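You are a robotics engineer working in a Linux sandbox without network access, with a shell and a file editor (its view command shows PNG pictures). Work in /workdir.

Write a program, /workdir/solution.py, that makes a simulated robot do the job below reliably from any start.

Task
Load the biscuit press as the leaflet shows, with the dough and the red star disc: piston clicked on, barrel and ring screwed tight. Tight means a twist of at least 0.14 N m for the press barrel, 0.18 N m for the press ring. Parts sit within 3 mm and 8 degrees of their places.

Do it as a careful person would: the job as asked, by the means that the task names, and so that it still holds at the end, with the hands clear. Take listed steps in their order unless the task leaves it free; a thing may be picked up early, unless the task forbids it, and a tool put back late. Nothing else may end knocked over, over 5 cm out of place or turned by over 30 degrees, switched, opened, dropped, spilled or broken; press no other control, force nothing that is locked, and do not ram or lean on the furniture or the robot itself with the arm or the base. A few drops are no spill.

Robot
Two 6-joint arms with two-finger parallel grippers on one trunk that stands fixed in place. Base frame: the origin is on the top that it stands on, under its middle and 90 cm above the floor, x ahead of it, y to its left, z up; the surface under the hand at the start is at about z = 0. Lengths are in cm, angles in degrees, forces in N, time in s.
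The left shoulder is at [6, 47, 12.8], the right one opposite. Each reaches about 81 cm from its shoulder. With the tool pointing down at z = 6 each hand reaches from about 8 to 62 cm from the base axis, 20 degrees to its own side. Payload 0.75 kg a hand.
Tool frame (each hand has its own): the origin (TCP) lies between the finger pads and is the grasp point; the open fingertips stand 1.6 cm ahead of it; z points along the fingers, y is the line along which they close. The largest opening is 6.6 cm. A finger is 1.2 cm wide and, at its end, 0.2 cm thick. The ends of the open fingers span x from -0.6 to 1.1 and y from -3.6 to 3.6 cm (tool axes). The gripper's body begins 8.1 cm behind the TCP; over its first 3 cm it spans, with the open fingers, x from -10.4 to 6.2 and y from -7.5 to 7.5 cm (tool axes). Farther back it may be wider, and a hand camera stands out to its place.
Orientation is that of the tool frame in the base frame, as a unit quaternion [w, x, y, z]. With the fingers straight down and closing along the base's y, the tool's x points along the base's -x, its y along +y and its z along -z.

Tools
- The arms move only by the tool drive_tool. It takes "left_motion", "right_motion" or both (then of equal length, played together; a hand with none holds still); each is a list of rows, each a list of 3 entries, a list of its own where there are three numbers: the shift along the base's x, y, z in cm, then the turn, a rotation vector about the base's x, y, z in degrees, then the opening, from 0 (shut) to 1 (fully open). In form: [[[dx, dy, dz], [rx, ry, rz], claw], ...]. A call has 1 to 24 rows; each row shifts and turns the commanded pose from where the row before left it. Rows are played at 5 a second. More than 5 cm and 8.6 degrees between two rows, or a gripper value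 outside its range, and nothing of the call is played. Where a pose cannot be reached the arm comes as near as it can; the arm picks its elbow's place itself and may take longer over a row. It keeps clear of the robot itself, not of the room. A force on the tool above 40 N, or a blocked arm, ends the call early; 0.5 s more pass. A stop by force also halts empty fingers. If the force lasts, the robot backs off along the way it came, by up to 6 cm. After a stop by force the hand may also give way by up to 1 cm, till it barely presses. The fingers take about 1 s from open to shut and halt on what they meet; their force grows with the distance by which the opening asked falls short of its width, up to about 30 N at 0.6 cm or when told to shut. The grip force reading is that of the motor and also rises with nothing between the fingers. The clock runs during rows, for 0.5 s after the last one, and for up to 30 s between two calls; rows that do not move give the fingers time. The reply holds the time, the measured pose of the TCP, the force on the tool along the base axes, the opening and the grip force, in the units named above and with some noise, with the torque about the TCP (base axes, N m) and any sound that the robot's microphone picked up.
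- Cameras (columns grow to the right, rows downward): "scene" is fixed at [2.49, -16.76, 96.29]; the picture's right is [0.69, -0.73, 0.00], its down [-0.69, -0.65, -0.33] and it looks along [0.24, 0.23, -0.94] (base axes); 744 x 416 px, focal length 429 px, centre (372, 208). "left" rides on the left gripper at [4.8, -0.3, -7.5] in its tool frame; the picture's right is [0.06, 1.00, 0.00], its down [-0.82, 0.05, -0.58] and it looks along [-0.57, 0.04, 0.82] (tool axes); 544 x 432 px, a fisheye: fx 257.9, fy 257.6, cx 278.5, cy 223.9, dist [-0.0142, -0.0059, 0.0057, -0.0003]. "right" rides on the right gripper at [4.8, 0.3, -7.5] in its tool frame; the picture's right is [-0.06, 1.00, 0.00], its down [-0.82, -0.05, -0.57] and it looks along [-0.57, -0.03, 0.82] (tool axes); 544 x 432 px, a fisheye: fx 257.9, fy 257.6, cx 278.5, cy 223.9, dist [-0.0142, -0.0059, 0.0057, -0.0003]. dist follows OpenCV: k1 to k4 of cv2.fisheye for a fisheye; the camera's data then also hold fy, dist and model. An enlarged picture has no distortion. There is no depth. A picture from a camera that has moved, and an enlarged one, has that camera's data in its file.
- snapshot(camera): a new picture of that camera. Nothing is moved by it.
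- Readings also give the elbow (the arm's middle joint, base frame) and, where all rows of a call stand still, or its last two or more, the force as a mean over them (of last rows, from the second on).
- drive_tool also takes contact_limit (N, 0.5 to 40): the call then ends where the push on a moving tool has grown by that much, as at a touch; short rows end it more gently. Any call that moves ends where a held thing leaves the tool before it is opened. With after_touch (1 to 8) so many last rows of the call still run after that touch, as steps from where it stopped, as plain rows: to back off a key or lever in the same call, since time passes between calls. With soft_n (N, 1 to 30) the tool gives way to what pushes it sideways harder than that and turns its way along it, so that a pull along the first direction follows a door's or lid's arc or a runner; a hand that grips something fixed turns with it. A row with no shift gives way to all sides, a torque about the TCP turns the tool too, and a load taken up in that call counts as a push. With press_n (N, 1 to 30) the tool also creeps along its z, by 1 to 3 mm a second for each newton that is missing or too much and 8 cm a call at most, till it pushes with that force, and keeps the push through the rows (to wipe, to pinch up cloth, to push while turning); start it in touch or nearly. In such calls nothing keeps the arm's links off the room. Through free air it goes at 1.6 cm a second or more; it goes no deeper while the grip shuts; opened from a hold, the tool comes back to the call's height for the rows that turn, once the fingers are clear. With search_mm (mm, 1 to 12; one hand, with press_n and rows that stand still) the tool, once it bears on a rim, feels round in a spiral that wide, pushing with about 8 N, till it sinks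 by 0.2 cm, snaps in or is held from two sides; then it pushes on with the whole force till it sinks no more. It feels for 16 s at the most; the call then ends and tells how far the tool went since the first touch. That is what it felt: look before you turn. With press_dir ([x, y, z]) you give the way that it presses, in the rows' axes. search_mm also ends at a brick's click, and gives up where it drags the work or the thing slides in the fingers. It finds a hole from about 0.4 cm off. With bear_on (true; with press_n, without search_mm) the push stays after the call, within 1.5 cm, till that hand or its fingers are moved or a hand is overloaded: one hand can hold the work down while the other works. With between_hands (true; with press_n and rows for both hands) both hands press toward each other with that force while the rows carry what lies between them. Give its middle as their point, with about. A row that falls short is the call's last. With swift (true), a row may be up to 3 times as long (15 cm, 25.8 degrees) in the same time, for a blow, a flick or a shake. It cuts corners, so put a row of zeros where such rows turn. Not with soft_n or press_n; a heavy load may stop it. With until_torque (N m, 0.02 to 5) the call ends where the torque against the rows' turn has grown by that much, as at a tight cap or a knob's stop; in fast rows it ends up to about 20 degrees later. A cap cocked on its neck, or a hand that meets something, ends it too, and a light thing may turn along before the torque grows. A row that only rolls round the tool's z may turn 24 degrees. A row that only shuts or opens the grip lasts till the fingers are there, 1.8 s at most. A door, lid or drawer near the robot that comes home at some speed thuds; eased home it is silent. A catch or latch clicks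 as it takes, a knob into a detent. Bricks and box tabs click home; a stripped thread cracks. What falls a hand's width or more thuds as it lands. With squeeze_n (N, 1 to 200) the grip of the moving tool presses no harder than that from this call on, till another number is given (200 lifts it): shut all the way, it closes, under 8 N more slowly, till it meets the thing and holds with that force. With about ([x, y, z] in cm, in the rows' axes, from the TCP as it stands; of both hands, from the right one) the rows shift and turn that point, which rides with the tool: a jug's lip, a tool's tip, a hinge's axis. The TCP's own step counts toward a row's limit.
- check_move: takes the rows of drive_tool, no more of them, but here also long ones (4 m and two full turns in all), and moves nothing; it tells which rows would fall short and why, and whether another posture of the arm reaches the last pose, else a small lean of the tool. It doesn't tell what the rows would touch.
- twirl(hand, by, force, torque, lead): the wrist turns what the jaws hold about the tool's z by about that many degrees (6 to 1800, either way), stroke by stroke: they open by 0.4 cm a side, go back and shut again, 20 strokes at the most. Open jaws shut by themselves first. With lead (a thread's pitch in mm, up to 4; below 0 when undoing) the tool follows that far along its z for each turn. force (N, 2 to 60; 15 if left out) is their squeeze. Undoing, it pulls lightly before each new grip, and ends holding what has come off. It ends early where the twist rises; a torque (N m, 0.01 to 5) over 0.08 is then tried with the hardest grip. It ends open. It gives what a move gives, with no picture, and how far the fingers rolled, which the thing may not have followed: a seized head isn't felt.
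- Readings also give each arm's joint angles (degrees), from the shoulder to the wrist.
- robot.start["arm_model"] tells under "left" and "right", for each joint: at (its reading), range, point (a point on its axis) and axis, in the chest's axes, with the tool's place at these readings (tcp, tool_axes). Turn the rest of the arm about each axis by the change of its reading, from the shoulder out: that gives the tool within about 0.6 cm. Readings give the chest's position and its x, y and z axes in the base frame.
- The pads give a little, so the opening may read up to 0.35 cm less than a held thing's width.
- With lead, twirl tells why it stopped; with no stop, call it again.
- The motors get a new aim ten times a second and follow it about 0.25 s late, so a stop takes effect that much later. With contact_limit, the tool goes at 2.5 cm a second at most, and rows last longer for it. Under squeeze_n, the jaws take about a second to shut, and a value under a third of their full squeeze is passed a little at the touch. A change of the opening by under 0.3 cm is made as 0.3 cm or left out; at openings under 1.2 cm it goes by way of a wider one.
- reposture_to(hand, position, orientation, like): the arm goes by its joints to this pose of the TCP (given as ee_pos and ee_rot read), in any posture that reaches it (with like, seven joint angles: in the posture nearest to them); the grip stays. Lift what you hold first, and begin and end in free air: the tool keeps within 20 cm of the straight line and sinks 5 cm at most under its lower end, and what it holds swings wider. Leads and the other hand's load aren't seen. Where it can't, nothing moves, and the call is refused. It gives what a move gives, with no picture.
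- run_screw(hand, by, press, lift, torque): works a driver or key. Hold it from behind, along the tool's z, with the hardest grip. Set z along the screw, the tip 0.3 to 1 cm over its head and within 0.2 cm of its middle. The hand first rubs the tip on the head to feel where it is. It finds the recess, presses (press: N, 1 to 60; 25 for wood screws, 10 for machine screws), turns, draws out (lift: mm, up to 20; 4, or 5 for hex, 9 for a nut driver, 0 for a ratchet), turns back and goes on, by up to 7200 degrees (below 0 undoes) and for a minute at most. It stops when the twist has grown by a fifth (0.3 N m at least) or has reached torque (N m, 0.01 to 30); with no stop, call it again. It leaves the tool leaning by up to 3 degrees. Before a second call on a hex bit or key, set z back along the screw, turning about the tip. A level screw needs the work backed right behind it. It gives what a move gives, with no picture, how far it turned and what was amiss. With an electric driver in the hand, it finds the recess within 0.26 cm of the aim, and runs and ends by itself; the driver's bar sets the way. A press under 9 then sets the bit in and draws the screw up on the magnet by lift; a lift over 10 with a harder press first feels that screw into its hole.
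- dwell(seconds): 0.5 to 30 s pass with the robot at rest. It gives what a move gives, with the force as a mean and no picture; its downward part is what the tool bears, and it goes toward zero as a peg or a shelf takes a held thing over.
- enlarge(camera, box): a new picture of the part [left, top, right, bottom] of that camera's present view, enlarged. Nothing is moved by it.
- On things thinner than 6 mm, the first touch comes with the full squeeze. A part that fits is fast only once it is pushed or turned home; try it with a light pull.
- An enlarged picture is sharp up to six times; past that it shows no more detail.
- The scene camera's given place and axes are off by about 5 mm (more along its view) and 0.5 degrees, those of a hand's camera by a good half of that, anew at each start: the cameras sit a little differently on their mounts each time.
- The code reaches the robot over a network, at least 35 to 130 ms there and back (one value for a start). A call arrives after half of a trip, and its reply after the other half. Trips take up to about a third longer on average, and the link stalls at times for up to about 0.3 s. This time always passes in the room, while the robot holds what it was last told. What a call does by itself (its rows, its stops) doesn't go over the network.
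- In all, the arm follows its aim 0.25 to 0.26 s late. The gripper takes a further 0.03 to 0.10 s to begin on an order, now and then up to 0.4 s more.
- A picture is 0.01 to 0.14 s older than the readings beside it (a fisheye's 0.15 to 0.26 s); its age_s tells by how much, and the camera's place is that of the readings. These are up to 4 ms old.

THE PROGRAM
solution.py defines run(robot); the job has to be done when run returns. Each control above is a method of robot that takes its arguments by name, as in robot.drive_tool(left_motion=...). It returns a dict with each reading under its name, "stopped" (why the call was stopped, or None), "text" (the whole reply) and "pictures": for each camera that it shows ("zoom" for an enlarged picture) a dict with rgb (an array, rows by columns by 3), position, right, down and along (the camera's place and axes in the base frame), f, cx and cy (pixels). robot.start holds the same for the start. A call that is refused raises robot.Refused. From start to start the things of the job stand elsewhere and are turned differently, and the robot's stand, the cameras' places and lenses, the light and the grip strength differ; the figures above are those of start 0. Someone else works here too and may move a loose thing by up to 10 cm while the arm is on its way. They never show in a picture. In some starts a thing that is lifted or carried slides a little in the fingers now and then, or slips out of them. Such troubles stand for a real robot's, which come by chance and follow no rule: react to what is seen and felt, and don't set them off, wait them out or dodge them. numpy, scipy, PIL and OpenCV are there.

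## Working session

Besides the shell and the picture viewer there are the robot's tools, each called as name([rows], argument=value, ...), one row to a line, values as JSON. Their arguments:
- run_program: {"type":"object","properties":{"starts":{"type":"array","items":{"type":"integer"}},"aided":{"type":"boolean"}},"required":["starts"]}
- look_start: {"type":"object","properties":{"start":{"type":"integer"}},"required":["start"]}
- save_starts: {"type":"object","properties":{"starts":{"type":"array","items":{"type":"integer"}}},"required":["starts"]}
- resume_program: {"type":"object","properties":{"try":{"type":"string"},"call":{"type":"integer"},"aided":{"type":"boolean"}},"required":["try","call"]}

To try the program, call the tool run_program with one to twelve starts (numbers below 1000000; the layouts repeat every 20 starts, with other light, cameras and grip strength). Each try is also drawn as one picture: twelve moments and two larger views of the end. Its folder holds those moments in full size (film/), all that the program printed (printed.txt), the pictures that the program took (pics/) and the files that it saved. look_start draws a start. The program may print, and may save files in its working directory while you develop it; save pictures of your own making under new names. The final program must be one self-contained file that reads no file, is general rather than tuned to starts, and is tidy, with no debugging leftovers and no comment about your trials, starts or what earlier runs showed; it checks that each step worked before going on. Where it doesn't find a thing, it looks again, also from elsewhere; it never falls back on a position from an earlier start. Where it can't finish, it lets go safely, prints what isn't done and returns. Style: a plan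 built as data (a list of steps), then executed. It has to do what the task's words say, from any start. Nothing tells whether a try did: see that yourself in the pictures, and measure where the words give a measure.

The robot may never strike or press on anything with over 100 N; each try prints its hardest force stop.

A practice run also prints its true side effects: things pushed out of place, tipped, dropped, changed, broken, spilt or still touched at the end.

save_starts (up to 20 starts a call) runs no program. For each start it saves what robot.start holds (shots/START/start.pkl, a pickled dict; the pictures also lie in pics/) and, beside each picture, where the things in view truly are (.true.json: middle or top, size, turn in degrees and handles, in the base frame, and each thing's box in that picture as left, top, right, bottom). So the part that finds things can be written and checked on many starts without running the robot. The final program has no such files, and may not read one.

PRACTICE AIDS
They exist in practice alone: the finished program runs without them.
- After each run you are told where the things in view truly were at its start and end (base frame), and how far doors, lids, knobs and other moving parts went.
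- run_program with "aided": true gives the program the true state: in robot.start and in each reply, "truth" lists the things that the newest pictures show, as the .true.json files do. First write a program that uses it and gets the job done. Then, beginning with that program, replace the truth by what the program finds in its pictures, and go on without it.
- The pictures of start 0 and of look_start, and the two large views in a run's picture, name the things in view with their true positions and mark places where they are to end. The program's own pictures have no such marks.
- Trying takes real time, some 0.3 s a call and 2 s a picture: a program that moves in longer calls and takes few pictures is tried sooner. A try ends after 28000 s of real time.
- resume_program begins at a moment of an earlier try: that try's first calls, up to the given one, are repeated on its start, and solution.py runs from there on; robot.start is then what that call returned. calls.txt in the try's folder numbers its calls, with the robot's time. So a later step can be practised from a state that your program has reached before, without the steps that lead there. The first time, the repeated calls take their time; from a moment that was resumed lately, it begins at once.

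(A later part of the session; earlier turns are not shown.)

```bash
cd /workdir && sed -n 360,700p src/e_job.py
```

```text
    def stance(self, arm, name, grasp, foot):
        """The cost and the yaw of the best way to stand a part, so held, on a spot."""
        options = []
        for aside in range(-135, 136, 15):
            yaw = arm.facing(foot) + aside
            tools = [carrying(grasp, foot + z * UP, hand_rotation(yaw)) for z in (0, 7)]
            cost = abs(aside) / 100 + self.hindrance(arm, tools, [name]) + BARRED * (not arm.reaches(*tools))
            options.append((cost, yaw))
        return min(options)

    def awkwardness(self, foot):
        """How far the loaded press would be out of easy reach there, or too near the mast for a turning hand."""
        stretch = min(arm.stretch(gripping(Pose(foot), LOADED_HEIGHT + 2, 0)) for arm in self.arms)
        return max(0.0, stretch - 56.5) + max(0.0, 15.3 - length(foot[:2]))

    # handling

    def take(self, name, grip):
        arm = grip.arm

        def way():
            return self.approach(name, self.place(name), grip.yaw, grip.lean)

        self.travel(arm, way()[0])
        self.sight(arm, name, 1.5)
        arm.move(way()[1], speed=1.5)
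        arm.descend(way()[2], within=0.15)
        self.sight(arm, name, 0.7)
        if arm.descend(way()[3], stride=0.4) > 0.45:
            self.snags += list(fingertips(arm.pose()))
            raise Trouble(f"the fingers met something at the {name}")
        arm.ease_off()
        arm.set_opening(0, PARTS[name].squeeze)
        place = self.place(name) * Pose(np.zeros(3), turn(grip.yaw * UP))
        arm.held, arm.grasp = name, arm.pose().inverse() * place
        self.lose(name)
        for _ in range(9):
            arm.rise(1.5)
            self.check_grip(arm)
            if not lies(place) or (arm.pose() * arm.grasp).p[2] > OVER_LOW_THINGS:
                break

    def set_down(self, arm, foot):
        """Stands the held part on a spot."""
        name = arm.held
        rotation = hand_rotation(self.stance(arm, name, arm.grasp, foot)[1])
        if lies(arm.pose() * arm.grasp):
            self.travel(arm, Pose(foot + (length(arm.grasp.p) + OVER_LOW_THINGS) * UP, rotation))
        self.travel(arm, carrying(arm.grasp, foot + 2 * UP, rotation))
        self.check_grip(arm)
        arm.descend(carrying(arm.grasp, foot - 0.3 * UP, rotation), arm.grasp.p, 0.2, stride=0.4)
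        self.remember(name, Pose(foot), 0.7)
        self.let_go(arm, self.shape(name).height - PARTS[name].grip + 1.0)
        self.sight(arm, name, 1.0)

    def stand_up(self, name):
        grip = self.plan_raising(name)
        self.remember(name, grip.place, 0.5)
        self.take(name, grip)
        self.set_down(grip.arm, self.spots[name])

    def let_go(self, arm, clear):
        """Opens the hand and lifts it by that much."""
        arm.ease_off()
        arm.set_opening(arm.WIDEST)
        arm.held = None
        arm.rise(clear)

    def insert(self, arm, lean):
        """Lowers the held part into its place on the press; where it meets a rim, lifts it and tries again."""
        mouth = self.shape("head").height
        rotation = hand_rotation(arm.facing(self.on_press(0)), lean)

        def outlook():
            return peering(carrying(arm.grasp, self.on_press(mouth), rotation), arm.held, lean)

        self.travel(arm, outlook().raised(1))
        self.sight(arm, "head", 1.5)
        for miss in [np.zeros(3)] * 3 + list(circle(0.12, 0, 4)):
            arm.descend(outlook().raised(-1), within=0.3)
            self.check_grip(arm)
            entered = self.enter(arm, self.sight_top(arm).shifted(miss), rotation)
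            self.estimates.loosen("head", [0.2, 0.2, 0])
            if entered:
                return
            arm.ease_off()
            arm.rise(mouth + 1 - (arm.pose() * arm.grasp).p[2])
            self.check_grip(arm)
            arm.move(outlook(), speed=1)
            self.sight(arm, "head", 0.8)
        raise Trouble(f"the {arm.held} does not go into its place")

    def enter(self, arm, press, rotation):
        """Tells whether the held part went all the way down. A soft grip hides a touch, so it is watched too."""
        part, mouth = PARTS[arm.held], self.shape("head").height

        def lower(z, within, stride):
            return arm.descend(carrying(arm.grasp, press.at(z), rotation), arm.grasp.p, within, stride) < 0.4

        lower(mouth + 0.35, 0.06, 3.0)
        if part.squeeze < FULL_SQUEEZE:
            if not (lower(mouth - 0.9, 0.2, 0.35) and self.check_grip(arm)):
                return False
            foot = press.inward((arm.pose() * arm.grasp).p)
            if length(foot[:2]) > 0.6 or foot[2] > mouth - 0.4:
                return False
        return lower(part.rest + part.fall, 0.3, 0.35)

    def sits(self, arm, name):
        """Tells whether a part is in its place on the press. One that lies askew there is remembered."""
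        fit, z = self.sight_on_press(arm, name, PARTS[name].rest)
        if fit.match > GOOD_MATCH and z < PARTS[name].rest + 0.3 and tilt_of(fit.pose) < 5:
            self.fitted[name] = PARTS[name].rest
        elif fit.match > GOOD_MATCH:
            self.remember(name, fit.pose, 0.3)
        return name in self.fitted

    def come_over(self, name, aside):
        """Brings a hand close over the top of the press. Gives the arm, its yaw and the press's pose."""
        self.find_all()
        top = self.shape("head").height
        arm, yaw = self.hover(top, aside)
        self.sight(arm, "head", 1.2)
        arm.descend(gripping(Pose(self.on_press(top)), 0.7, yaw), within=0.15)
        fit, z = self.sight_on_press(arm, name, self.fitted[name])
        if fit.match > GOOD_MATCH:
            self.fitted[name] = float(np.clip(z, PARTS[name].seat, PARTS[name].rest))
        return arm, yaw, self.sight_top(arm)

    def grip_to_turn(self, name):
        arm, yaw, press = self.come_over(name, 158)
        if arm.descend(gripping(press, self.fitted[name] + PARTS[name].grip, yaw), within=0.08, stride=0.4) > 0.45:
            raise Trouble(f"the fingers met something at the {name}")
        arm.set_opening(0)
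        self.estimates.loosen("head", [0.5, 0.5, 0])
        if abs(arm.opening() - PARTS[name].width) > 0.3:
            raise Trouble(f"the {name} is not held as it should be")
        return arm, press.p

    def from_the_side(self, arm, back):
        """The pose of a level hand that is so far from holding the barrel."""
        foot = self.on_press(0)
        return gripping(Pose(foot), 10.5, arm.facing(foot), 86) * Pose([0, 0, -back])

    def steady(self, arm):
        """Takes hold of the barrel from the side."""
        for each in self.arms:
            self.park(each)
        arm.bend_wrist(self.from_the_side(arm, 9).raised(14), -60)
        arm.move(self.from_the_side(arm, 9))
        for reach, way in ((2.0, (7, 5.5, 4.5)), (0.8, (3.5, 2.5, 1.5, 0.7, 0, 0))):
            self.sight(arm, "head", reach)
            for back in way:
                arm.step(self.from_the_side(arm, back))
        arm.set_opening(0)
        self.estimates.loosen("head", [0.3, 0.3, 0])
        if abs(arm.opening() - PARTS["barrel"].width) > 0.3:
            raise Trouble("the barrel is not held as it should be")

    def leave_press(self, arm):
        arm.ease_off()
        self.remember("head", Pose(arm.pose().at(1.0)), 0.4)
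        self.let_go(arm, self.on_press(self.shape("head").height)[2] + 0.7 - arm.pose().at(Fingers.TIP)[2])

    # the steps

    def calibrate(self, _):
        for arm in sorted(self.arms, key=lambda arm: abs(arm.pose().p[1])):
            self.park(arm)
            for shift in circle(5, 0, 4):
                if arm.calibrate_mount():
                    break
                arm.move(arm.pose().shifted(shift))
            else:
                raise Trouble(f"the {arm.side} fingers do not show clearly")

    def stand(self, name):
        """Sees that the head stands where a hand can work over it; if not, sets it a little way off."""
        self.find_all()
        first = self.spots[name]
        spots = first + np.vstack([circle(radius, 0, 16) for radius in (0, 1.4, 2.8)])
        spot = min(spots, key=lambda spot: self.awkwardness(spot) + length(spot - first) / 10)
        if self.awkwardness(self.on_press(0)) > self.awkwardness(spot) + 0.7:
            grip = self.plan_transfer(name, spot)
            self.take(name, grip)
            self.set_down(grip.arm, spot)

    def put_on(self, name):
        part, height = PARTS[name], SHAPES[name].height
        self.find_all(but=name)
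        if name not in self.known:
            arm, _ = self.hover(max(part.rest + height, self.shape("head").height))
            if self.sits(arm, name):
                return
        self.find_all()
        if lies(self.place(name)):
            self.stand_up(name)
        grip = self.plan_transfer(name, self.on_press(self.shape("head").height))
        self.take(name, grip)
        self.insert(grip.arm, grip.lean)
        self.lost[name] = self.on_press(0)
        self.let_go(grip.arm, height - part.grip + 1.0)
        if not self.sits(grip.arm, name):
            raise Trouble(f"the {name} does not sit right")

    def click(self, name):
        arm, yaw, press = self.come_over(name, 0)
        arm.set_opening(2.4)
        goal = gripping(press, self.shape("head").height, yaw) * Pose([-0.3, 0, 0])
        arm.descend(goal.raised(0.2), within=0.08)
        for _ in range(20):
            if self.snapped or arm.bearing() > 31:
                break
            arm.bear(goal.p, 40)
        self.estimates.loosen("head", [0.5, 0.5, 0])
        arm.ease_off()
        arm.rise(1.0)
        arm.set_opening(arm.WIDEST)
        if not self.snapped:
            raise Trouble(f"the {name} did not click")
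        self.fitted[name] = PARTS[name].seat

    def screw(self, name):
        """Runs a part down its thread. The hand bears on it, so that the table's friction holds the press."""
        part, twists = PARTS[name], []
        for _ in range(7):
            arm, spot = self.grip_to_turn(name)
            seated, left = False, self.fitted[name] - part.seat
            while arm.roll() < 128 and not seated:
                stopped = arm.bear(spot, 6 if left > 0.12 else 10, 40, until_torque=0.1)
                twists.append(arm.twist())
                left -= PITCH * 40 / 360
                seated = stopped or twists[-1] > np.median(twists) + 0.12 or left < -0.15
            self.fitted[name] = part.seat + max(left, 0.0)
            self.leave_press(arm)
            if seated and self.sight_on_press(arm, name, self.fitted[name])[1] < part.seat + 0.2:
                self.fitted[name], self.free_twist[name] = part.seat, float(np.clip(np.median(twists), 0.03, 0.12))
                return
        raise Trouble(f"the {name} does not run down its thread")

    def tighten(self, name, most=22.0, angle=4.0):
        """Turns on in small steps till the twist is well over what counts as tight.

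        It bears down with that force at most, and less where the pads begin to slide down the part.
        """
        part = PARTS[name]
        arm, spot = self.grip_to_turn(name)
        lowest = arm.pose().p[2] - min(2.5, part.grip - 0.4)
        force, best = min(most, 15.0), 0.0
        for _ in range(50):
            height = arm.pose().p[2]
            arm.bear(spot, force, angle if arm.bearing() > force - 7 else 0)
            force = min(most, force + (1.0 if arm.pose().p[2] > height - 0.12 else -1.5))
            if arm.twist() - self.free_twist[name] > part.twist:
                best = max(best, arm.steady_twist() - self.free_twist[name])
            if best > 1.8 * part.twist or arm.pose().p[2] < lowest:
                break
        self.leave_press(arm)
        if best < part.twist + 0.06:
            raise Trouble(f"the {name} is not tight")

    def hold_and_tighten(self, name):
        self.find_all()
        self.steady(next(arm for arm in self.arms if arm is not self.upright_arm()))
        self.tighten(name, most=7.0, angle=1.0)

    def clear_away(self, _):
        for arm in sorted(self.arms, key=Arm.bent_up):
            arm.set_opening(arm.WIDEST)
            self.park(arm)

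    def recover(self):
        """After trouble: sets down what is held, and gets the hands open and clear."""
        for arm in sorted(self.arms, key=Arm.bent_up):
            if self.holds(arm):
                self.set_down(arm, self.spots[arm.held])
            elif arm.bent_up():
                self.clear_away("hands")
            elif arm.claw < 1 or arm.bearing() > arm.TOUCH:
                if arm.held:
                    self.lost[arm.held] = arm.pose().p
                self.let_go(arm, 3)


PLAN = [
    (Cell.calibrate, "cameras"),
    (Cell.stand, "head"),
    (Cell.put_on, "piston"),
    (Cell.click, "piston"),
    (Cell.stand, "head"),
    (Cell.put_on, "barrel"),
    (Cell.screw, "barrel"),
    (Cell.tighten, "barrel"),
    (Cell.put_on, "dough"),
    (Cell.put_on, "disc"),
    (Cell.put_on, "ring"),
    (Cell.screw, "ring"),
    (Cell.hold_and_tighten, "ring"),
    (Cell.clear_away, "hands"),
]


def title(step, name):
    return f"{step.__name__.replace('_', ' ')} the {name}"


def carry_out(cell, step, name):
    """Tries a step till it has worked, and tells whether it has."""
    for attempt in range(ATTEMPTS):
        try:
            if attempt:
                cell.recover()
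            step(cell, name)
            return True
        except Trouble as trouble:
            print(f"{title(step, name)}: {trouble}")
    return False


def run(robot):
    cell = Cell(robot)
    for number, (step, name) in enumerate(PLAN):
        if not carry_out(cell, step, name):
            with suppress(Trouble):
                cell.recover()
                cell.clear_away("hands")
            print("Not done:", ", ".join(title(*rest) for rest in PLAN[number:]))
            return
    print("The press is loaded.")
```

```bash
cd /workdir && cat src/b_vision.py src/b_zdetect.py; cat exp/dbg.py exp/r1.py exp/x1.py
```

```text
# ------------------------------------------------------------------ vision

class Camera:
    """A lens (pinhole or fisheye) at a pose."""

    def __init__(self, picture, pose=None):
        u, _, v = np.linalg.svd(np.column_stack([picture["right"], picture["down"], picture["along"]]))
        self.pose = pose or Pose(picture["position"], u @ v)
        self.f = np.array([picture["f"], picture.get("fy", picture["f"])])
        self.centre = np.array([picture["cx"], picture["cy"]]) - 0.5
        self.dist = picture["dist"] if picture.get("model") == "fisheye" else None
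        self.rgb = picture["rgb"]
        self.size = np.array(self.rgb.shape[1::-1])
        self.tones = np.sqrt(self.rgb * np.float32(255))

    def pixels(self, points):
        q = self.pose.inward(points)
        if self.dist is None:
            return q[..., :2] / np.maximum(q[..., 2:], 1e-3) * self.f + self.centre
        r = np.maximum(np.hypot(q[..., 0], q[..., 1]), 1e-9)
        angle = np.arctan2(r, q[..., 2])
        bent = angle * np.polyval(np.r_[self.dist[::-1], 1.0], angle ** 2)
        return q[..., :2] * (bent / r)[..., None] * self.f + self.centre

    def inside(self, pixels, border=3):
        ok = ((pixels > border) & (pixels < self.size - 1 - border)).all(-1)
        if self.dist is not None:
            ok &= np.linalg.norm(pixels - self.centre, axis=-1) < 1.03 * self.f[0]
        return ok

    def sample(self, image, pixels):
        x, y = (np.float32(pixels[..., k]) for k in (0, 1))
        return cv2.remap(image, x, y, cv2.INTER_LINEAR, borderMode=cv2.BORDER_REPLICATE)


Fit = namedtuple("Fit", "pose match seen covariance")


def shown_edges(camera, shape, pose, blockers, gap):
    """Edge points of a shape that show in the picture, their pixels and the edge normals there."""
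    eye = camera.pose.p
    spacing = gap * length(pose.at(shape.middle) - eye) / camera.f[0]
    points, tangents = shape.outline(pose.inward(eye), spacing)
    points, tangents = pose.outward(points), tangents @ pose.R.T
    shown = camera.inside(camera.pixels(points))
    for other, place in blockers:
        shown &= ~other.hides(place.inward(points), place.inward(eye), 0.04)
    pixels = camera.pixels(points[shown])
    along = unit(camera.pixels(points[shown] + 1e-3 * tangents[shown]) - pixels)
    return points[shown], pixels, along[:, ::-1] * [1, -1], float(shown.mean())


def edge_peaks(camera, pixels, normals, reach):
    """The colour steps across each edge point: their offsets in pixels and their weights."""
    s = np.arange(-reach - 3, reach + 3.01, 0.5)
    along = normals[:, ::-1] * [-1, 1]
    profile = sum(camera.sample(camera.tones, (pixels + k * along)[:, None] + s[:, None] * normals[:, None])
                  for k in (-1.5, 0, 1.5)) / 3
    slope = 2 * np.linalg.norm(gaussian_filter1d(profile, 1.6, axis=1, order=1), axis=2)
    before, here, after = slope[:, :-2], slope[:, 1:-1], slope[:, 2:]
    strength = np.where((here > before) & (here >= after) & (np.abs(s[1:-1]) < reach), here, 0)
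    offset = s[1:-1] + 0.25 * (before - after) / np.minimum(before - 2 * here + after, -1e-6)
    best = np.argsort(-strength, axis=1)[:, :6]
    strength = np.take_along_axis(strength, best, 1)
    return np.where(strength > 0, np.take_along_axis(offset, best, 1), 0), strength ** 2 / (strength ** 2 + 25)


def fit_edges(camera, shape, guess, spread, blockers=(), widths=(8, 5, 3, 1.5, 1, 1)):
    """Moves a shape from its guessed pose till its edges lie on the picture's.

    spread: how far it may be off in its three shifts and three turns.
    """
    stiffness = np.diag(np.asarray(spread, float) ** -2)
    pose, total = guess, np.zeros(6)
    for width in widths:
        points, pixels, normals, seen = shown_edges(camera, shape, pose, blockers, max(5, width))
        if len(points) < 12:
            return Fit(guess, 0.0, 0.0, np.linalg.inv(stiffness))
        pivot = pose.at(shape.middle)
        moves = list(np.eye(3)) + [np.radians(np.cross(e, points - pivot)) for e in np.eye(3)]
        rates = np.stack([((camera.pixels(points + 1e-3 * m) - pixels) * normals).sum(1) * 1e3 for m in moves], 1)
        offsets, weights = edge_peaks(camera, pixels, normals, int(2.5 * width + 2))
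        step = np.zeros(6)
        for _ in range(8):
            errors = offsets - (rates @ step)[:, None]
            votes = weights * np.exp(-0.5 * (errors / width) ** 2)
            support = votes.sum(1)
            trust = support / (support + 0.3) / (2 * width) ** 2
            information = rates.T @ (rates * trust[:, None]) + stiffness
            pull = rates.T @ (trust * (votes * errors).sum(1) / (support + 1e-9))
            step += np.linalg.solve(information, pull - stiffness @ (total + step))
        total += step
        pose = pose.turned(step[3:], pivot).shifted(step[:3])
    return Fit(pose, float(votes.max(1).mean()) * min(1.0, 4 * seen), seen, np.linalg.inv(information))


def edge_tensor(tones):
    gy, gx = np.gradient(cv2.GaussianBlur(tones, (0, 0), 0.8), axis=(0, 1))
    return np.stack([(gx * gx).sum(2), (gx * gy).sum(2), (gy * gy).sum(2)], -1)


def edge_agreement(tensor, normals):
    """Near 1 where the picture has a clear edge across these normals, near 0 elsewhere."""
    nx, ny = normals[..., 0], normals[..., 1]
    across = tensor[..., 0] * nx * nx + 2 * tensor[..., 1] * nx * ny + tensor[..., 2] * ny * ny
    return (across / (tensor[..., 0] + tensor[..., 2] + 16)) ** 2


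def likely_shifts(camera, shape, guess, blockers, reach, count):
    """Shifts across the view, within reach, at which the shape's edges meet many of the picture's."""
    scale = length(guess.at(shape.middle) - camera.pose.p) / camera.f[0]
    coarse = max(1.0, 0.1 / scale)
    _, pixels, normals, _ = shown_edges(camera, shape, guess, blockers, 2 * coarse)
    if len(pixels) < 12:
        return [np.zeros(3)]
    tensor = edge_tensor(cv2.resize(camera.tones, None, fx=1 / coarse, fy=1 / coarse, interpolation=cv2.INTER_AREA))
    n = int(reach / scale / coarse) + 1
    tensor = np.pad(tensor, ((n + 1, n + 1), (n + 1, n + 1), (0, 0)))
    score = sum(edge_agreement(tensor[v:v + 2 * n + 1, u:u + 2 * n + 1], normal)
                for (u, v), normal in zip(np.round((pixels + 0.5) / coarse + 0.5).astype(int), normals))
    score = cv2.GaussianBlur(score, (0, 0), 0.8)
    rows, columns = np.nonzero(score == maximum_filter(score, 5))
    order = np.argsort(-score[rows, columns])[:count]
    anchor = guess.at(shape.middle)
    rates = np.stack([(camera.pixels(anchor + 1e-3 * e) - camera.pixels(anchor)) * 1e3 for e in np.eye(3)], 1)
    return [np.linalg.pinv(rates) @ (np.array([columns[k] - n, rows[k] - n]) * coarse) for k in order]


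def find_shape(camera, shape, guess, reach, spread, blockers=()):
    """The best fit of a shape within reach of a guessed pose."""
    starts = [np.zeros(3)] + likely_shifts(camera, shape, guess, blockers, reach, 2)
    fits = [fit_edges(camera, shape, guess.shifted(s), spread, blockers, widths)
            for s in starts for widths in ((12, 8, 5, 3, 1.5, 1, 1), (4, 3, 2, 1, 1))]
    return max(fits, key=lambda f: f.match * min(1.0, 0.7 + f.seen))


# Colours by their lowest and highest brightness, green and blue; all against the table's grey and the last two
# against red.
COLOURS = {
    "red": ([0.6, 0.0, 0.0], [9.0, 0.62, 0.62]),
    "tan": ([0.6, 0.75, 0.48], [9.0, 1.02, 0.89]),
    "pale": ([0.85, 0.88, 0.88], [9.0, 1.2, 1.35]),
    "dark": ([0.0, 0.0, 0.0], [0.82, 9.0, 9.0]),
}
# Where each part shows its colours: (colour, radius, z).
PAINTS = {
    "head": [("dark", 3.6, 1.4), ("pale", 1.4, 7.2)],
    "piston": [("pale", 0.3, 1.8), ("pale", 1.4, 1.8)],
    "barrel": [("dark", 1.2, 12.0), ("pale", 2.38, 12.0)],
    "dough": [("tan", 1.0, 7.8), ("tan", 2.0, 6.0)],
    "disc": [("red", 2.0, 1.0)],
    "ring": [("dark", 2.35, 1.8)],
}
# The same for the tall parts, where they have fallen over.
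SIDE_PAINTS = {"barrel": [("red", 2.5, 2.7)], "dough": [("tan", 2.0, 1.2), ("tan", 2.0, 6.6)]}


TABLE = np.array([[x, y, 0.0] for x in range(6, 54, 4) for y in range(-44, 45, 4)])


class Survey:
    """A wide picture of the table, made ready for seeking parts in it."""

    STEPS = np.array([[x, y, 0.0] for x in np.arange(-2, 2, 0.2) for y in np.arange(-2, 2, 0.2)])
    STRIDES = np.array([[x, y, 0.0] for x in np.arange(-1.7, 2, 0.67) for y in np.arange(-1.7, 2, 0.67)])

    def __init__(self, camera, blockers):
        self.camera, self.blockers = camera, blockers
        rgb = np.float32(camera.rgb)
        pixels = camera.pixels(TABLE)
        self.in_view = TABLE[camera.inside(pixels)]
        table = camera.sample(rgb, pixels[camera.inside(pixels)][None])[0]
        level = table.max(1)
        rgb /= np.median(table[(np.ptp(table, axis=1) < 0.3 * level) & (level > 0.4 * np.percentile(level, 80))], 0)
        features = np.dstack([rgb.max(2), rgb[..., 1:] / (rgb[..., :1] + 1e-3)])
        self.colours = {name: np.float32(((features >= low) & (features <= high)).all(2))
                        for name, (low, high) in COLOURS.items()}
        self.tensor = edge_tensor(camera.tones)

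    def painted(self, shape, paints, pose, shifts):
        """How well the part's colours show, at each of these shifts from a pose."""
        score = np.ones(len(shifts))
        for colour, radius, z in paints:
            points = circle(radius, z, 16)
            points = pose.outward(points[~shape.hides(points, pose.inward(self.camera.pose.p))])
            if len(points):
                pixels = self.camera.pixels(points + shifts[:, None])
                score *= np.minimum(1.0, 0.1 + 1.3 * self.camera.sample(self.colours[colour], pixels).mean(1))
        return score

    def candidates(self, shape, paints, poses):
        """The two likeliest sightings of a part near any of these poses: (the pose seen, the height assumed)."""
        peaks = []
        for pose in poses:
            if self.painted(shape, paints, pose, self.STRIDES).max() < 0.15:
                continue
            upper = shape if lies(pose) else shape.top(5.1)
            points, _, normals, seen = shown_edges(self.camera, upper, pose, self.blockers, 4)
            if seen > 0.5:
                pixels = self.camera.pixels(points + self.STEPS[:, None])
                score = edge_agreement(self.camera.sample(self.tensor, pixels), normals).mean(1)
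                score *= self.painted(shape, paints, pose, self.STEPS)
                peaks.append((score.max(), pose.shifted(self.STEPS[score.argmax()])))
        found = []
        for _, guess in sorted(peaks, key=lambda peak: -peak[0])[:8]:
            spread = [0.5, 0.5, 0.3] + [free_turn(guess)] * 3
            fit = fit_edges(self.camera, shape, guess, spread, self.blockers, (3, 2, 1, 1))
            found.append((fit.match * self.painted(shape, paints, fit.pose, np.zeros((1, 3)))[0], fit.pose, guess.p[2]))
        return [candidate[1:] for candidate in sorted(found, key=lambda c: -c[0])[:2] if candidate[0] > 0.4]



# ======================= development add-on (not in the final build)
import pickle, time, traceback
np.set_printoptions(precision=2,suppress=True,linewidth=200)
class D: n=0; calls=0; tag=''; cell=None; log=None; stops=None
def note(*a): print(*a); print(*a,file=D.log)
def detail(*a): print(*a,file=D.log)
def overlay(camera,shape,fit,blockers=()):
    im=camera.tones.astype('u1').copy()
    _,px,n,_=shown_edges(camera,shape,fit.pose,blockers,7)
    if len(px):
        o,w=edge_peaks(camera,px,n,4); k=(w*np.exp(-.5*o**2)).max(1)
        for q,kk in zip(px,k): cv2.circle(im,tuple(np.round(q).astype(int)),1,(0,255,0) if kk>.3 else (255,0,255),-1)
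    return im
_find_shape=find_shape
def find_shape(camera,shape,guess,reach,spread,blockers=()):
    fit=_find_shape(camera,shape,guess,reach,spread,blockers); D.n+=1
    who=traceback.extract_stack()[-2].name
    if who=='measure': who=traceback.extract_stack()[-3].name
    cv2.imwrite(f'o{D.n:03d}_{who}.jpg',overlay(camera,shape,fit,blockers)[...,::-1])
    detail(f'   [{D.n}] {who} mid',fit.pose.at(shape.middle),'moved',fit.pose.at(shape.middle)-guess.at(shape.middle),'tilt',np.degrees(fit.pose.axis[:2]),'match %.2f seen %.2f'%(fit.match,fit.seen))
    return fit
class Counter:
    def __init__(s,robot): s.r=robot; s.start=robot.start; s.Refused=robot.Refused
    def __getattr__(s,k):
        def f(**a):
            D.calls+=1; r=getattr(s.r,k)(**a)
            if k=='drive_tool':
                c=D.cell; c.readings=r
                for arm in c.arms:
                    m=a.get(arm.side+'_motion')
                    if m:
                        st=[f.name for f in traceback.extract_stack() if f.name not in('f','order','play','step','wrapped')]
                        p=arm.pose()
                        detail(f"      {D.calls} {st[-2]}.{st[-1]} {arm.side[0]} n{len(m)} t{r['time']:.0f}",p.p,'lean',np.degrees(-p.axis[:2]),'roll %.0f N %.1f T %.2f w %.2f g %.0f'%(arm.roll(),arm.bearing(),arm.twist(),arm.opening(),arm.reading('grip_force')),*(['foot',(p*arm.grasp).p] if arm.held else []))
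                extra=[l for l in r['text'].split('\n') if not l.startswith(('left_','right_','chest','time','truth','stops so far')) and 'joints allow' not in l]
                if extra: (detail if 'torque grew' in extra[0] or 'left the tool' in extra[0] else note)('   TEXT',D.calls,extra)
            if k=='reposture_to': detail('      reposture',D.calls,r[a['hand']+'_joint angles'],r[a['hand']+'_ee_pos'],r['stopped'])
            return r
        return f
TN={'piston':'press piston','ring':'press ring','barrel':'press barrel','head':'biscuit press head','disc':'star disc','dough':'dough roll'}
def truths(c):
    T={}
    for cam in('scene','left','right'):
        for t in c.robot.snapshot(camera=cam).get('truth',[]): T[t['name']]=t
        if all(n in T for n in TN.values()): break
    return {n:T[t] for n,t in TN.items() if t in T}
def show_truth(c,tag=''):
    if 'truth' in c.robot.start:
        for n,t in truths(c).items(): detail('   TRUTH',tag,n,t['centre'],'yaw',t['yaw'],'tilt',t['tilt'],t['foot_top_z'])
_find_all=Cell.find_all
def find_all(self,but=None):
    miss=self.missing()
    if not miss: return
    try: _find_all(self,but)
    finally:
        if 'truth' in self.robot.start:
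            T=truths(self); line=''
            for n in miss:
                if n in T: line+=f" {n}:"+(' err %.1f'%length((self.place(n).at(SHAPES[n].height/2)-T[n]['centre'])[:2]) if n in self.known else ' NOT FOUND')+(f" at {T[n]['centre']} tilt {T[n]['tilt']}" if len(miss)<6 else '')
            (note if len(miss)<6 or self.missing() else detail)('   find'+line)
        elif len(miss)<6: note('   find',*[(n,self.place(n).p.round(1).tolist(),round(tilt_of(self.place(n)))) if n in self.known else (n,None) for n in miss])
Cell.find_all=find_all
_cand=Survey.candidates
def candidates(self,shape,paints,poses):
    t=time.process_time(); r=_cand(self,shape,paints,poses); detail('   candidates',paints[0],len(poses),'%.1fs'%(time.process_time()-t),[(p.p.round(1).tolist(),p.axis.round(2).tolist()) for p,z in r]); return r
Survey.candidates=candidates
def wrap_method(cls,name,show=lambda r:r,out=note):
    f=getattr(cls,name)
    def wrapped(self,*a,**k):
        r=f(self,*a,**k); out('  ',name,*[x for x in a if isinstance(x,str)],'->',show(r)); return r
    setattr(cls,name,wrapped)
wrap_method(Cell,'stance',lambda r:'cost %.1f yaw %.0f'%r,detail)
wrap_method(Cell,'set_down',lambda r:'ok')
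wrap_method(Cell,'best_grip',lambda t:'%s yaw %.0f lean %.0f cost %.1f'%(t.arm.side,t.yaw,t.lean,t.cost),detail)
wrap_method(Cell,'sight_on_press',lambda r:'%.2f match %.2f tilt %.1f'%(r[1],r[0].match,tilt_of(r[0].pose)),detail)
wrap_method(Arm,'descend',lambda z:'%.2f'%z,detail)
def checkpoint(c,tag):
    def plain(v):
        if isinstance(v,Pose): return ('POSE',v.p,v.R)
        if isinstance(v,dict): return {k:plain(x) for k,x in v.items()}
        return v
    pickle.dump((D.calls,D.n,c.robot.start,plain({k:v for k,v in c.__dict__.items() if k not in('robot','arms','estimates')}),c.estimates.__dict__,[plain({k:a.__dict__[k] for k in('looked_from','claw','held','grasp')}) for a in c.arms]),open(f'ck_{tag}.pkl','wb'))
def restore(robot,path):
    def rich(v):
        if isinstance(v,tuple) and v and v[0]=='POSE': return Pose(v[1],v[2])
        if isinstance(v,dict): return {k:rich(x) for k,x in v.items()}
        return v
    D.calls,D.n,start,state,E,arms=pickle.load(open(path,'rb'))
    r=Counter(robot); r.start=start; c=Cell(r); c.__dict__.update(rich(state)); c.estimates.__dict__.update(E)
    for a,d in zip(c.arms,arms): a.__dict__.update(rich(d))
    return c
_tighten=Cell.tighten
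def tighten(self,name,**k):
    pos=D.log.tell()
    try: _tighten(self,name,**k)
    finally:
        import re
        L=open('detail.txt').read()[pos:].split('\n'); R=[re.search(r'N (\S+) T (\S+)',l) for l in L if 'tighten.bear' in l]
        if R: note('   tighten',name,'free %.2f n %d'%(self.free_twist[name],len(R)),'N',R[-1][1],'T',*[l.split()[-1] for l in L if 'steady_twist' in l][-4:])
Cell.tighten=tighten
wrap_method(Arm,'steady_twist',lambda z:'%.3f'%z,detail)
PLAN[:]=[(getattr(Cell,p[0].__name__),)+tuple(p[1:]) for p in PLAN]
RESUME=None
def run(robot):
    D.log=open('detail.txt','w',buffering=1)
    first=0
    if RESUME: c=restore(robot,RESUME[0]); first=RESUME[1]
    else: c=Cell(Counter(robot))
    D.cell=c
    if RESUME and len(RESUME)>2: RESUME[2](c)
    for k,(step,name) in enumerate(PLAN):
        if k<first: continue
        for attempt in range(ATTEMPTS):
            try:
                if attempt: c.recover()
                checkpoint(c,f'{k}_{attempt}'); detail(f'STEP {k}_{attempt} {step.__name__} {name} call {D.calls} t {c.readings["time"]}')
                step(c,name); break
            except Trouble as e:
                note('TROUBLE',step.__name__,name,str(e)[:90],'call',D.calls); detail(''.join(traceback.format_tb(e.__traceback__)[1:]).replace('\n    ',' | ')); show_truth(c)
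                if 'not to be seen' in str(e) and attempt>1: return
        else: note('GAVE UP'); return
        show_truth(c)
    note('DONE',c.readings['time'],D.calls)
def _fix(c):
    c.spots={'head':np.array([22.4,-5.9,0]),'dough':np.array([32.5,-17.3,.4]),'disc':np.array([26,-18.2,1.4]),'ring':np.array([27.5,23.1,.4]),'barrel':np.array([36.1,19.9,.4]),'piston':np.array([24.5,14.5,.4])}
RESUME=('/workdir/runs/023_start40/ck_6_1.pkl',8,_fix)
```

resume_program(try="031_start75", call=599, aided=true)

```text
start 75: the program ran to its end; ended at 806 s after 169 calls; force stops 0; side effects: bp ring is still touched; picture: runs/032_start75/film.png
truly, at the start (base frame, cm): biscuit press head middle [30.5, -8.6, 4.4], turned 70.0 degrees; dough roll middle [36.0, -23.2, 4.3], turned -90.0 degrees; star disc middle [26.0, -23.2, 1.9], turned -90.0 degrees; press piston middle [29.3, 10.4, 1.3], turned -109.0 degrees; press barrel middle [38.2, 14.1, 6.4], turned -91.0 degrees; press ring middle [28.3, 18.8, 1.3], turned -91.0 degrees; bar disc middle [36.0, -32.8, 1.9], turned -90.0 degrees; press parts tray middle [33.2, 14.2, 0.6], turned -91.0 degrees; press disc tray middle [31.0, -28.0, 0.7], turned -90.0 degrees; flower disc middle [26.0, -32.8, 1.9], turned -90.0 degrees; biscuit press leaflet middle [59.5, 1.3, 13.3], turned -81.0 degrees; chopping board middle [65.0, -42.0, 0.7], turned 90.0 degrees
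truly, at the end (base frame, cm): biscuit press head middle [28.7, -7.2, 4.4], turned -6.0 degrees; dough roll middle [28.4, -7.3, 13.2], turned -72.0 degrees; star disc middle [28.6, -7.3, 17.9], turned -139.0 degrees; press piston middle [28.6, -7.2, 8.4], turned 149.0 degrees; press barrel middle [28.6, -7.2, 12.0], turned -11.0 degrees; press ring middle [28.6, -7.2, 18.1], turned -53.0 degrees; press disc tray middle [31.0, -28.0, 0.7], turned -90.0 degrees; press parts tray middle [33.2, 14.2, 0.6], turned -91.0 degrees; flower disc middle [26.0, -32.8, 1.9], turned -90.0 degrees; bar disc middle [36.0, -32.8, 1.9], turned -90.0 degrees; biscuit press leaflet middle [59.5, 1.3, 13.3], turned -81.0 degrees
```

```bash
cd /workdir && cat runs/032_start75/detail.txt | cut -c1-220 | grep -v "descend\|rise\|\[[0-9]*\] " | head -120
```

```text
      600 go.move l n3 t667 [29.75 -6.69 25.48] lean [-14.32  31.82] roll -1 N 0.0 T -0.04 w 6.59 g 0
      601 go.move l n2 t668 [29.8  -6.69 25.44] lean [-14.63  31.63] roll -1 N 2.0 T 0.04 w 6.59 g 0
      602 go.move l n19 t672 [23.87 37.1  26.96] lean [ 0.42 -0.21] roll -1 N -8.9 T -0.02 w 6.59 g 0
      TR ('head', [29.5, -7.5, 4.4], 4.0, 0) ('ring', [29.5, -7.5, 18.6], -136.0, 0)
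      605 go.move l n2 t673 [23.88 37.11 26.04] lean [ 0.42 -0.22] roll -1 N -6.8 T 0.04 w 6.59 g 0
      606 go.move r n24 t679 [ 27.74 -15.96  23.7 ] lean [2.49 0.89] roll -110 N 2.8 T -0.06 w 6.59 g 0
      607 go.move r n14 t682 [29.47 -7.38 22.86] lean [2.33 1.43] roll -159 N 3.6 T -0.04 w 6.59 g 0
      TR ('head', [29.5, -7.5, 4.4], 4.0, 0) ('ring', [29.5, -7.5, 18.6], -136.0, 0)
      610 go.move r n2 t684 [29.86 -6.89 22.46] lean [0.62 0.82] roll -160 N -5.2 T -0.01 w 6.59 g 0
      611 go.move r n2 t684 [29.76 -7.08 22.85] lean [0.18 0.3 ] roll -160 N -6.8 T 0.00 w 6.59 g 0
   sight_on_press ring -> 17.70 match 0.69 tilt 0.2
      626 grip_to_turn.set_opening r n3 t697 [29.53 -7.46 20.17] lean [ 0.14 -0.06] roll -159 N 1.4 T 0.01 w 5.65 g 33
      TR ('head', [29.5, -7.5, 4.4], 4.0, 0) ('ring', [29.5, -7.5, 18.6], -136.0, 0)
      629 screw.bear r n5 t700 [29.5  -7.38 20.13] lean [-0.32 -0.08] roll -120 N 3.2 T 0.08 w 5.63 g 32
      TR ('head', [29.5, -7.5, 4.4], 4.0, 0) ('ring', [29.5, -7.4, 18.6], -175.0, 0)
      632 screw.bear r n5 t702 [29.4  -7.38 20.09] lean [-0.45  0.25] roll -80 N 4.1 T 0.08 w 5.63 g 32
      TR ('head', [29.4, -7.5, 4.4], 2.0, 0) ('ring', [29.4, -7.5, 18.5], 145.0, 0)
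      635 screw.bear r n5 t703 [29.45 -7.43 20.05] lean [-0.01  0.4 ] roll -40 N 5.4 T 0.06 w 5.63 g 33
      TR ('head', [29.4, -7.6, 4.4], 3.0, 0) ('ring', [29.3, -7.6, 18.5], 105.0, 0)
      638 screw.bear r n5 t705 [29.52 -7.46 20.01] lean [ 0.49 -0.15] roll -0 N 5.7 T -0.00 w 5.63 g 32
      TR ('head', [29.4, -7.6, 4.4], 3.0, 0) ('ring', [29.3, -7.6, 18.5], 65.0, 0)
      641 screw.bear r n5 t707 [29.54 -7.51 19.97] lean [ 0.04 -0.54] roll 40 N 5.8 T 0.06 w 5.63 g 32
      TR ('head', [29.4, -7.6, 4.4], 3.0, 0) ('ring', [29.3, -7.6, 18.4], 25.0, 0)
      644 screw.bear r n5 t709 [29.55 -7.54 19.95] lean [-0.26 -0.4 ] roll 80 N 6.1 T 0.05 w 5.63 g 32
      TR ('head', [29.4, -7.6, 4.4], 3.0, 0) ('ring', [29.3, -7.6, 18.4], -15.0, 0)
      647 screw.bear r n5 t711 [29.53 -7.59 19.91] lean [-0.29  0.42] roll 120 N 6.3 T 0.01 w 5.63 g 32
      TR ('head', [29.4, -7.6, 4.4], 3.0, 0) ('ring', [29.3, -7.6, 18.4], -55.0, 0)
      650 screw.bear r n5 t713 [29.55 -7.59 19.88] lean [0.39 0.35] roll 160 N 7.4 T 0.05 w 5.63 g 32
      TR ('head', [29.4, -7.6, 4.4], 2.0, 0) ('ring', [29.4, -7.6, 18.3], -94.0, 1)
      653 leave_press.ease_off r n1 t714 [29.61 -7.7  19.89] lean [0.73 0.48] roll 160 N 7.1 T 0.02 w 5.63 g 32
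      TR ('head', [29.4, -7.6, 4.4], 3.0, 1) ('ring', [29.5, -7.7, 18.4], -94.0, 1)
      656 leave_press.ease_off r n2 t715 [29.65 -7.66 19.9 ] lean [0.78 0.97] roll 160 N 4.6 T 0.06 w 5.63 g 32
      TR ('head', [29.4, -7.6, 4.4], 3.0, 1) ('ring', [29.5, -7.7, 18.4], -95.0, 1)
      659 leave_press.ease_off r n1 t716 [29.62 -7.64 19.9 ] lean [0.86 0.88] roll 160 N 0.6 T 0.00 w 5.63 g 33
      TR ('head', [29.3, -7.6, 4.4], 3.0, 1) ('ring', [29.5, -7.6, 18.4], -95.0, 1)
      662 let_go.set_opening r n3 t718 [29.44 -7.45 19.91] lean [0.84 0.72] roll 160 N -2.7 T -0.04 w 6.59 g 0
      TR ('head', [29.2, -7.6, 4.4], 3.0, 0) ('ring', [29.2, -7.6, 18.3], -95.0, 0)
      TR ('head', [29.2, -7.6, 4.4], 3.0, 0) ('ring', [29.2, -7.6, 18.3], -95.0, 0)
      TR ('head', [29.2, -7.6, 4.4], 3.0, 0) ('ring', [29.2, -7.6, 18.3], -95.0, 0)
      TR ('head', [29.2, -7.6, 4.4], 3.0, 0) ('ring', [29.2, -7.6, 18.3], -95.0, 0)
      674 go.move r n2 t723 [29.37 -7.52 23.35] lean [0.44 0.12] roll 160 N 2.8 T -0.03 w 6.59 g 0
      675 go.move r n24 t728 [29.33 -7.48 23.37] lean [1.8  0.91] roll 53 N 2.1 T -0.01 w 6.59 g 0
      676 go.move r n24 t734 [29.8  -7.2  22.33] lean [0.09 1.9 ] roll -118 N -5.9 T 0.01 w 6.59 g 0
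      677 go.move r n15 t737 [29.73 -7.1  22.29] lean [-0.08  1.22] roll -159 N -6.3 T -0.04 w 6.59 g 0
      TR ('head', [29.2, -7.6, 4.4], 3.0, 0) ('ring', [29.2, -7.6, 18.3], -95.0, 0)
      680 go.move r n2 t738 [29.65 -7.63 23.02] lean [-0.08  0.12] roll -160 N -8.1 T -0.05 w 6.59 g 0
   sight_on_press ring -> 17.44 match 0.67 tilt 0.4
      693 grip_to_turn.set_opening r n3 t749 [29.25 -7.65 19.98] lean [-0.19 -0.05] roll -159 N -6.7 T -0.02 w 5.70 g 33
      TR ('head', [29.2, -7.6, 4.4], 3.0, 0) ('ring', [29.2, -7.6, 18.3], -95.0, 0)
      696 screw.bear r n5 t752 [29.07 -7.58 19.98] lean [-0.96 -0.05] roll -119 N -3.1 T 0.04 w 5.70 g 33
      TR ('head', [29.1, -7.7, 4.4], 1.0, 0) ('ring', [29.0, -7.6, 18.3], -134.0, 0)
      699 screw.bear r n5 t754 [28.93 -7.6  19.94] lean [-0.79  0.55] roll -79 N 7.2 T 0.02 w 5.70 g 33
      TR ('head', [28.8, -7.8, 4.4], -4.0, 0) ('ring', [28.8, -7.8, 18.3], -174.0, 0)
      702 screw.bear r n5 t756 [29.25 -7.74 19.95] lean [0.23 0.67] roll -40 N 1.1 T 0.02 w 5.70 g 33
      TR ('head', [28.9, -7.9, 4.4], -2.0, 1) ('ring', [29.0, -8.0, 18.3], 146.0, 1)
      705 screw.bear r n5 t758 [29.35 -7.64 19.9 ] lean [ 0.32 -0.5 ] roll 0 N 4.6 T 0.06 w 5.70 g 32
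      TR ('head', [28.9, -7.8, 4.4], -5.0, 1) ('ring', [29.0, -7.8, 18.2], 106.0, 1)
      708 screw.bear r n5 t760 [29.22 -7.64 19.78] lean [-0.01 -0.77] roll 40 N 3.7 T 0.05 w 5.70 g 33
      TR ('head', [28.9, -7.7, 4.4], -5.0, 0) ('ring', [28.8, -7.7, 18.2], 66.0, 0)
      711 screw.bear r n5 t761 [29.2  -7.68 19.76] lean [-0.13 -0.52] roll 80 N 7.7 T 0.02 w 5.70 g 33
      TR ('head', [28.9, -7.7, 4.4], -5.0, 0) ('ring', [28.8, -7.7, 18.1], 26.0, 0)
      714 screw.bear r n5 t763 [29.26 -7.68 19.75] lean [-0.13  0.22] roll 121 N 7.0 T 0.05 w 5.70 g 32
      TR ('head', [28.9, -7.7, 4.4], -6.0, 1) ('ring', [28.9, -7.6, 18.1], -14.0, 1)
      717 screw.bear r n5 t765 [29.24 -7.67 19.74] lean [0.43 0.37] roll 160 N 6.5 T 0.03 w 5.70 g 33
      TR ('head', [28.9, -7.6, 4.4], -7.0, 1) ('ring', [29.0, -7.6, 18.1], -54.0, 1)
      720 leave_press.ease_off r n1 t766 [29.21 -7.8  19.75] lean [0.62 0.67] roll 160 N 6.9 T 0.01 w 5.70 g 32
      TR ('head', [28.8, -7.6, 4.4], -7.0, 1) ('ring', [29.0, -7.7, 18.1], -54.0, 1)
      723 leave_press.ease_off r n2 t767 [29.25 -7.85 19.77] lean [0.89 0.89] roll 160 N 5.5 T -0.01 w 5.70 g 32
      TR ('head', [28.8, -7.7, 4.5], -6.0, 1) ('ring', [29.1, -7.8, 18.2], -54.0, 1)
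      726 leave_press.ease_off r n2 t769 [29.24 -7.76 19.79] lean [0.99 1.13] roll 160 N 4.0 T -0.02 w 5.70 g 33
      TR ('head', [28.7, -7.6, 4.5], -6.0, 1) ('ring', [29.0, -7.6, 18.2], -54.0, 1)
      729 leave_press.ease_off r n1 t770 [29.22 -7.54 19.81] lean [0.93 0.64] roll 160 N 0.7 T -0.04 w 5.70 g 32
      TR ('head', [28.8, -7.3, 4.5], -6.0, 1) ('ring', [29.0, -7.4, 18.2], -53.0, 1)
      732 let_go.set_opening r n3 t771 [29.09 -7.32 20.03] lean [0.82 0.25] roll 160 N -3.9 T -0.01 w 6.59 g 0
      TR ('head', [28.7, -7.2, 4.4], -6.0, 0) ('ring', [28.6, -7.2, 18.1], -53.0, 0)
      TR ('head', [28.7, -7.2, 4.4], -6.0, 0) ('ring', [28.6, -7.2, 18.1], -53.0, 0)
      TR ('head', [28.7, -7.2, 4.4], -6.0, 0) ('ring', [28.6, -7.2, 18.1], -53.0, 0)
      TR ('head', [28.7, -7.2, 4.4], -6.0, 0) ('ring', [28.6, -7.2, 18.1], -53.0, 0)
      744 go.move r n2 t776 [29.03 -7.42 23.66] lean [ 0.49 -0.28] roll 160 N 3.5 T -0.03 w 6.59 g 0
      745 go.move r n2 t777 [29.08 -7.36 23.34] lean [ 0.6  -0.04] roll 160 N 4.1 T -0.02 w 6.59 g 0
      746 go.move r n24 t783 [29.09 -7.38 22.91] lean [1.65 0.57] roll 54 N 3.2 T 0.01 w 6.59 g 0
      747 go.move r n24 t788 [29.31 -7.19 22.19] lean [0.13 1.8 ] roll -117 N -4.6 T -0.04 w 6.59 g 0
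      748 go.move r n15 t792 [29.3  -7.13 21.86] lean [-0.03  1.6 ] roll -159 N -6.0 T -0.03 w 6.59 g 0
      TR ('head', [28.7, -7.2, 4.4], -6.0, 0) ('ring', [28.6, -7.2, 18.1], -53.0, 0)
      751 go.move r n2 t793 [29.18 -7.5  22.95] lean [0.31 0.15] roll -160 N -7.3 T -0.07 w 6.59 g 0
   sight_on_press ring -> 17.13 match 0.69 tilt 0.3
      766 grip_to_turn.set_opening r n3 t806 [28.74 -7.37 19.43] lean [0.02 0.15] roll -158 N 0.7 T -0.01 w 5.71 g 33
      TR ('head', [28.7, -7.2, 4.4], -6.0, 0) ('ring', [28.6, -7.2, 18.1], -53.0, 0)
```

```bash
cd /workdir && cat dev/yaws.py; echo ----; cat dev/matches.py; python3 dev/matches.py 031
```

```text
import sys,re
for d in sys.argv[1:]:
    step=None; T={}; rows={}
    for l in open(f'runs/{d}/detail.txt'):
        m=re.match(r'STEP (\S+)',l)
        if m: step=m[1]
        m=re.match(r'\s+TRUTH\s+(\w+) \[(.*?)\] yaw (\S+) tilt (\S+) \[(.*?)\]',l)
        if m: rows.setdefault(step.split('_')[0],{})[m[1]]=(float(m[3]),m[5])
    out=d
    for k in('3','4','5'):
        r=rows.get(k,{})
        if 'barrel' in r and 'head' in r: out+=' b-h %3d(%s)'%((r['barrel'][0]-r['head'][0])%360,r['barrel'][1].split(',')[0])
    out+=' |'
    for k in('8','9','10'):
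        r=rows.get(k,{})
        if 'barrel' in r and 'ring' in r: out+=' r-b %3d(%s)'%((r['ring'][0]-r['barrel'][0])%360,r['ring'][1].split(',')[0])
    print(out)
----
import sys,re,glob,collections,numpy as np
M=collections.defaultdict(list)
for pat in sys.argv[1:]:
  for d in sorted(glob.glob(f'/workdir/runs/{pat}*/detail.txt')):
    step=''
    for l in open(d):
        if l.startswith('STEP'): step=' '.join(l.split()[2:4])
        m=re.search(r'\[(\d+)\] (\w+) mid.*match (\S+) seen (\S+)',l)
        if m: M[step,m[2]].append((float(m[3]),float(m[4]),d.split('/')[-2][-9:]+':'+m[1]))
for k,v in M.items():
    a=np.array([x[0] for x in v]); v=sorted(v)
    print('%-24s %-15s n %3d med %.2f p10 %.2f'%(*k,len(a),np.median(a),np.percentile(a,10)),' '.join('%.2f/%.1f(%s)'%x for x in v[:3] if x[0]<.56))
calibrate cameras        calibrate_mount n  24 med 0.96 p10 0.94 
stand head               confirm         n  99 med 0.81 p10 0.57 0.21/1.0(1_start78:7) 0.23/1.0(1_start74:3) 0.24/1.0(1_start74:9)
put_on piston            sight           n  46 med 0.92 p10 0.74 0.07/1.0(1_start74:14) 0.12/1.0(1_start62:10) 0.17/1.0(1_start73:14)
put_on piston            check_grip      n  58 med 0.54 p10 0.24 0.21/0.9(1_start75:22) 0.22/0.8(1_start75:23) 0.23/0.7(1_start78:20)
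put_on piston            sight_top       n  14 med 0.79 p10 0.75 
put_on piston            sight_on_press  n  12 med 0.76 p10 0.72 
click piston             sight           n  12 med 0.75 p10 0.70 
click piston             sight_on_press  n  12 med 0.71 p10 0.68 
click piston             sight_top       n  12 med 0.70 p10 0.67 
put_on barrel            sight           n  38 med 0.79 p10 0.75 
put_on barrel            check_grip      n  25 med 0.84 p10 0.79 
put_on barrel            sight_top       n  12 med 0.76 p10 0.73 
put_on barrel            sight_on_press  n  12 med 0.80 p10 0.76 
screw barrel             sight           n  36 med 0.77 p10 0.75 
screw barrel             sight_on_press  n  48 med 0.75 p10 0.72 
screw barrel             sight_top       n  36 med 0.75 p10 0.72 
tighten barrel           sight           n  13 med 0.79 p10 0.79 
tighten barrel           sight_on_press  n  13 med 0.74 p10 0.69 
tighten barrel           sight_top       n  13 med 0.74 p10 0.69 
put_on dough             sight           n  36 med 0.81 p10 0.78 
put_on dough             check_grip      n  36 med 0.86 p10 0.80 
put_on dough             sight_top       n  12 med 0.74 p10 0.72 
put_on dough             sight_on_press  n  12 med 0.86 p10 0.84 0.55/0.7(1_start73:56)
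put_on disc              sight           n  38 med 0.87 p10 0.77 
put_on disc              check_grip      n  25 med 0.89 p10 0.84 
put_on disc              sight_top       n  12 med 0.78 p10 0.76 
put_on disc              sight_on_press  n  12 med 0.89 p10 0.78 
put_on ring              sight           n  40 med 0.75 p10 0.70 
put_on ring              check_grip      n  32 med 0.74 p10 0.71 
put_on ring              sight_top       n  16 med 0.69 p10 0.60 
put_on ring              sight_on_press  n  12 med 0.74 p10 0.68 
screw ring               sight           n  39 med 0.77 p10 0.74 
screw ring               sight_on_press  n  51 med 0.68 p10 0.66 
screw ring               sight_top       n  39 med 0.66 p10 0.64 
hold_and_tighten ring    sight           n  39 med 0.81 p10 0.65 
hold_and_tighten ring    sight_on_press  n  13 med 0.66 p10 0.62 
hold_and_tighten ring    sight_top       n  13 med 0.74 p10 0.72 
put_on piston            confirm         n   4 med 0.96 p10 0.95 
put_on barrel            confirm         n   1 med 0.80 p10 0.80 
put_on disc              confirm         n   1 med 0.78 p10 0.78 
```

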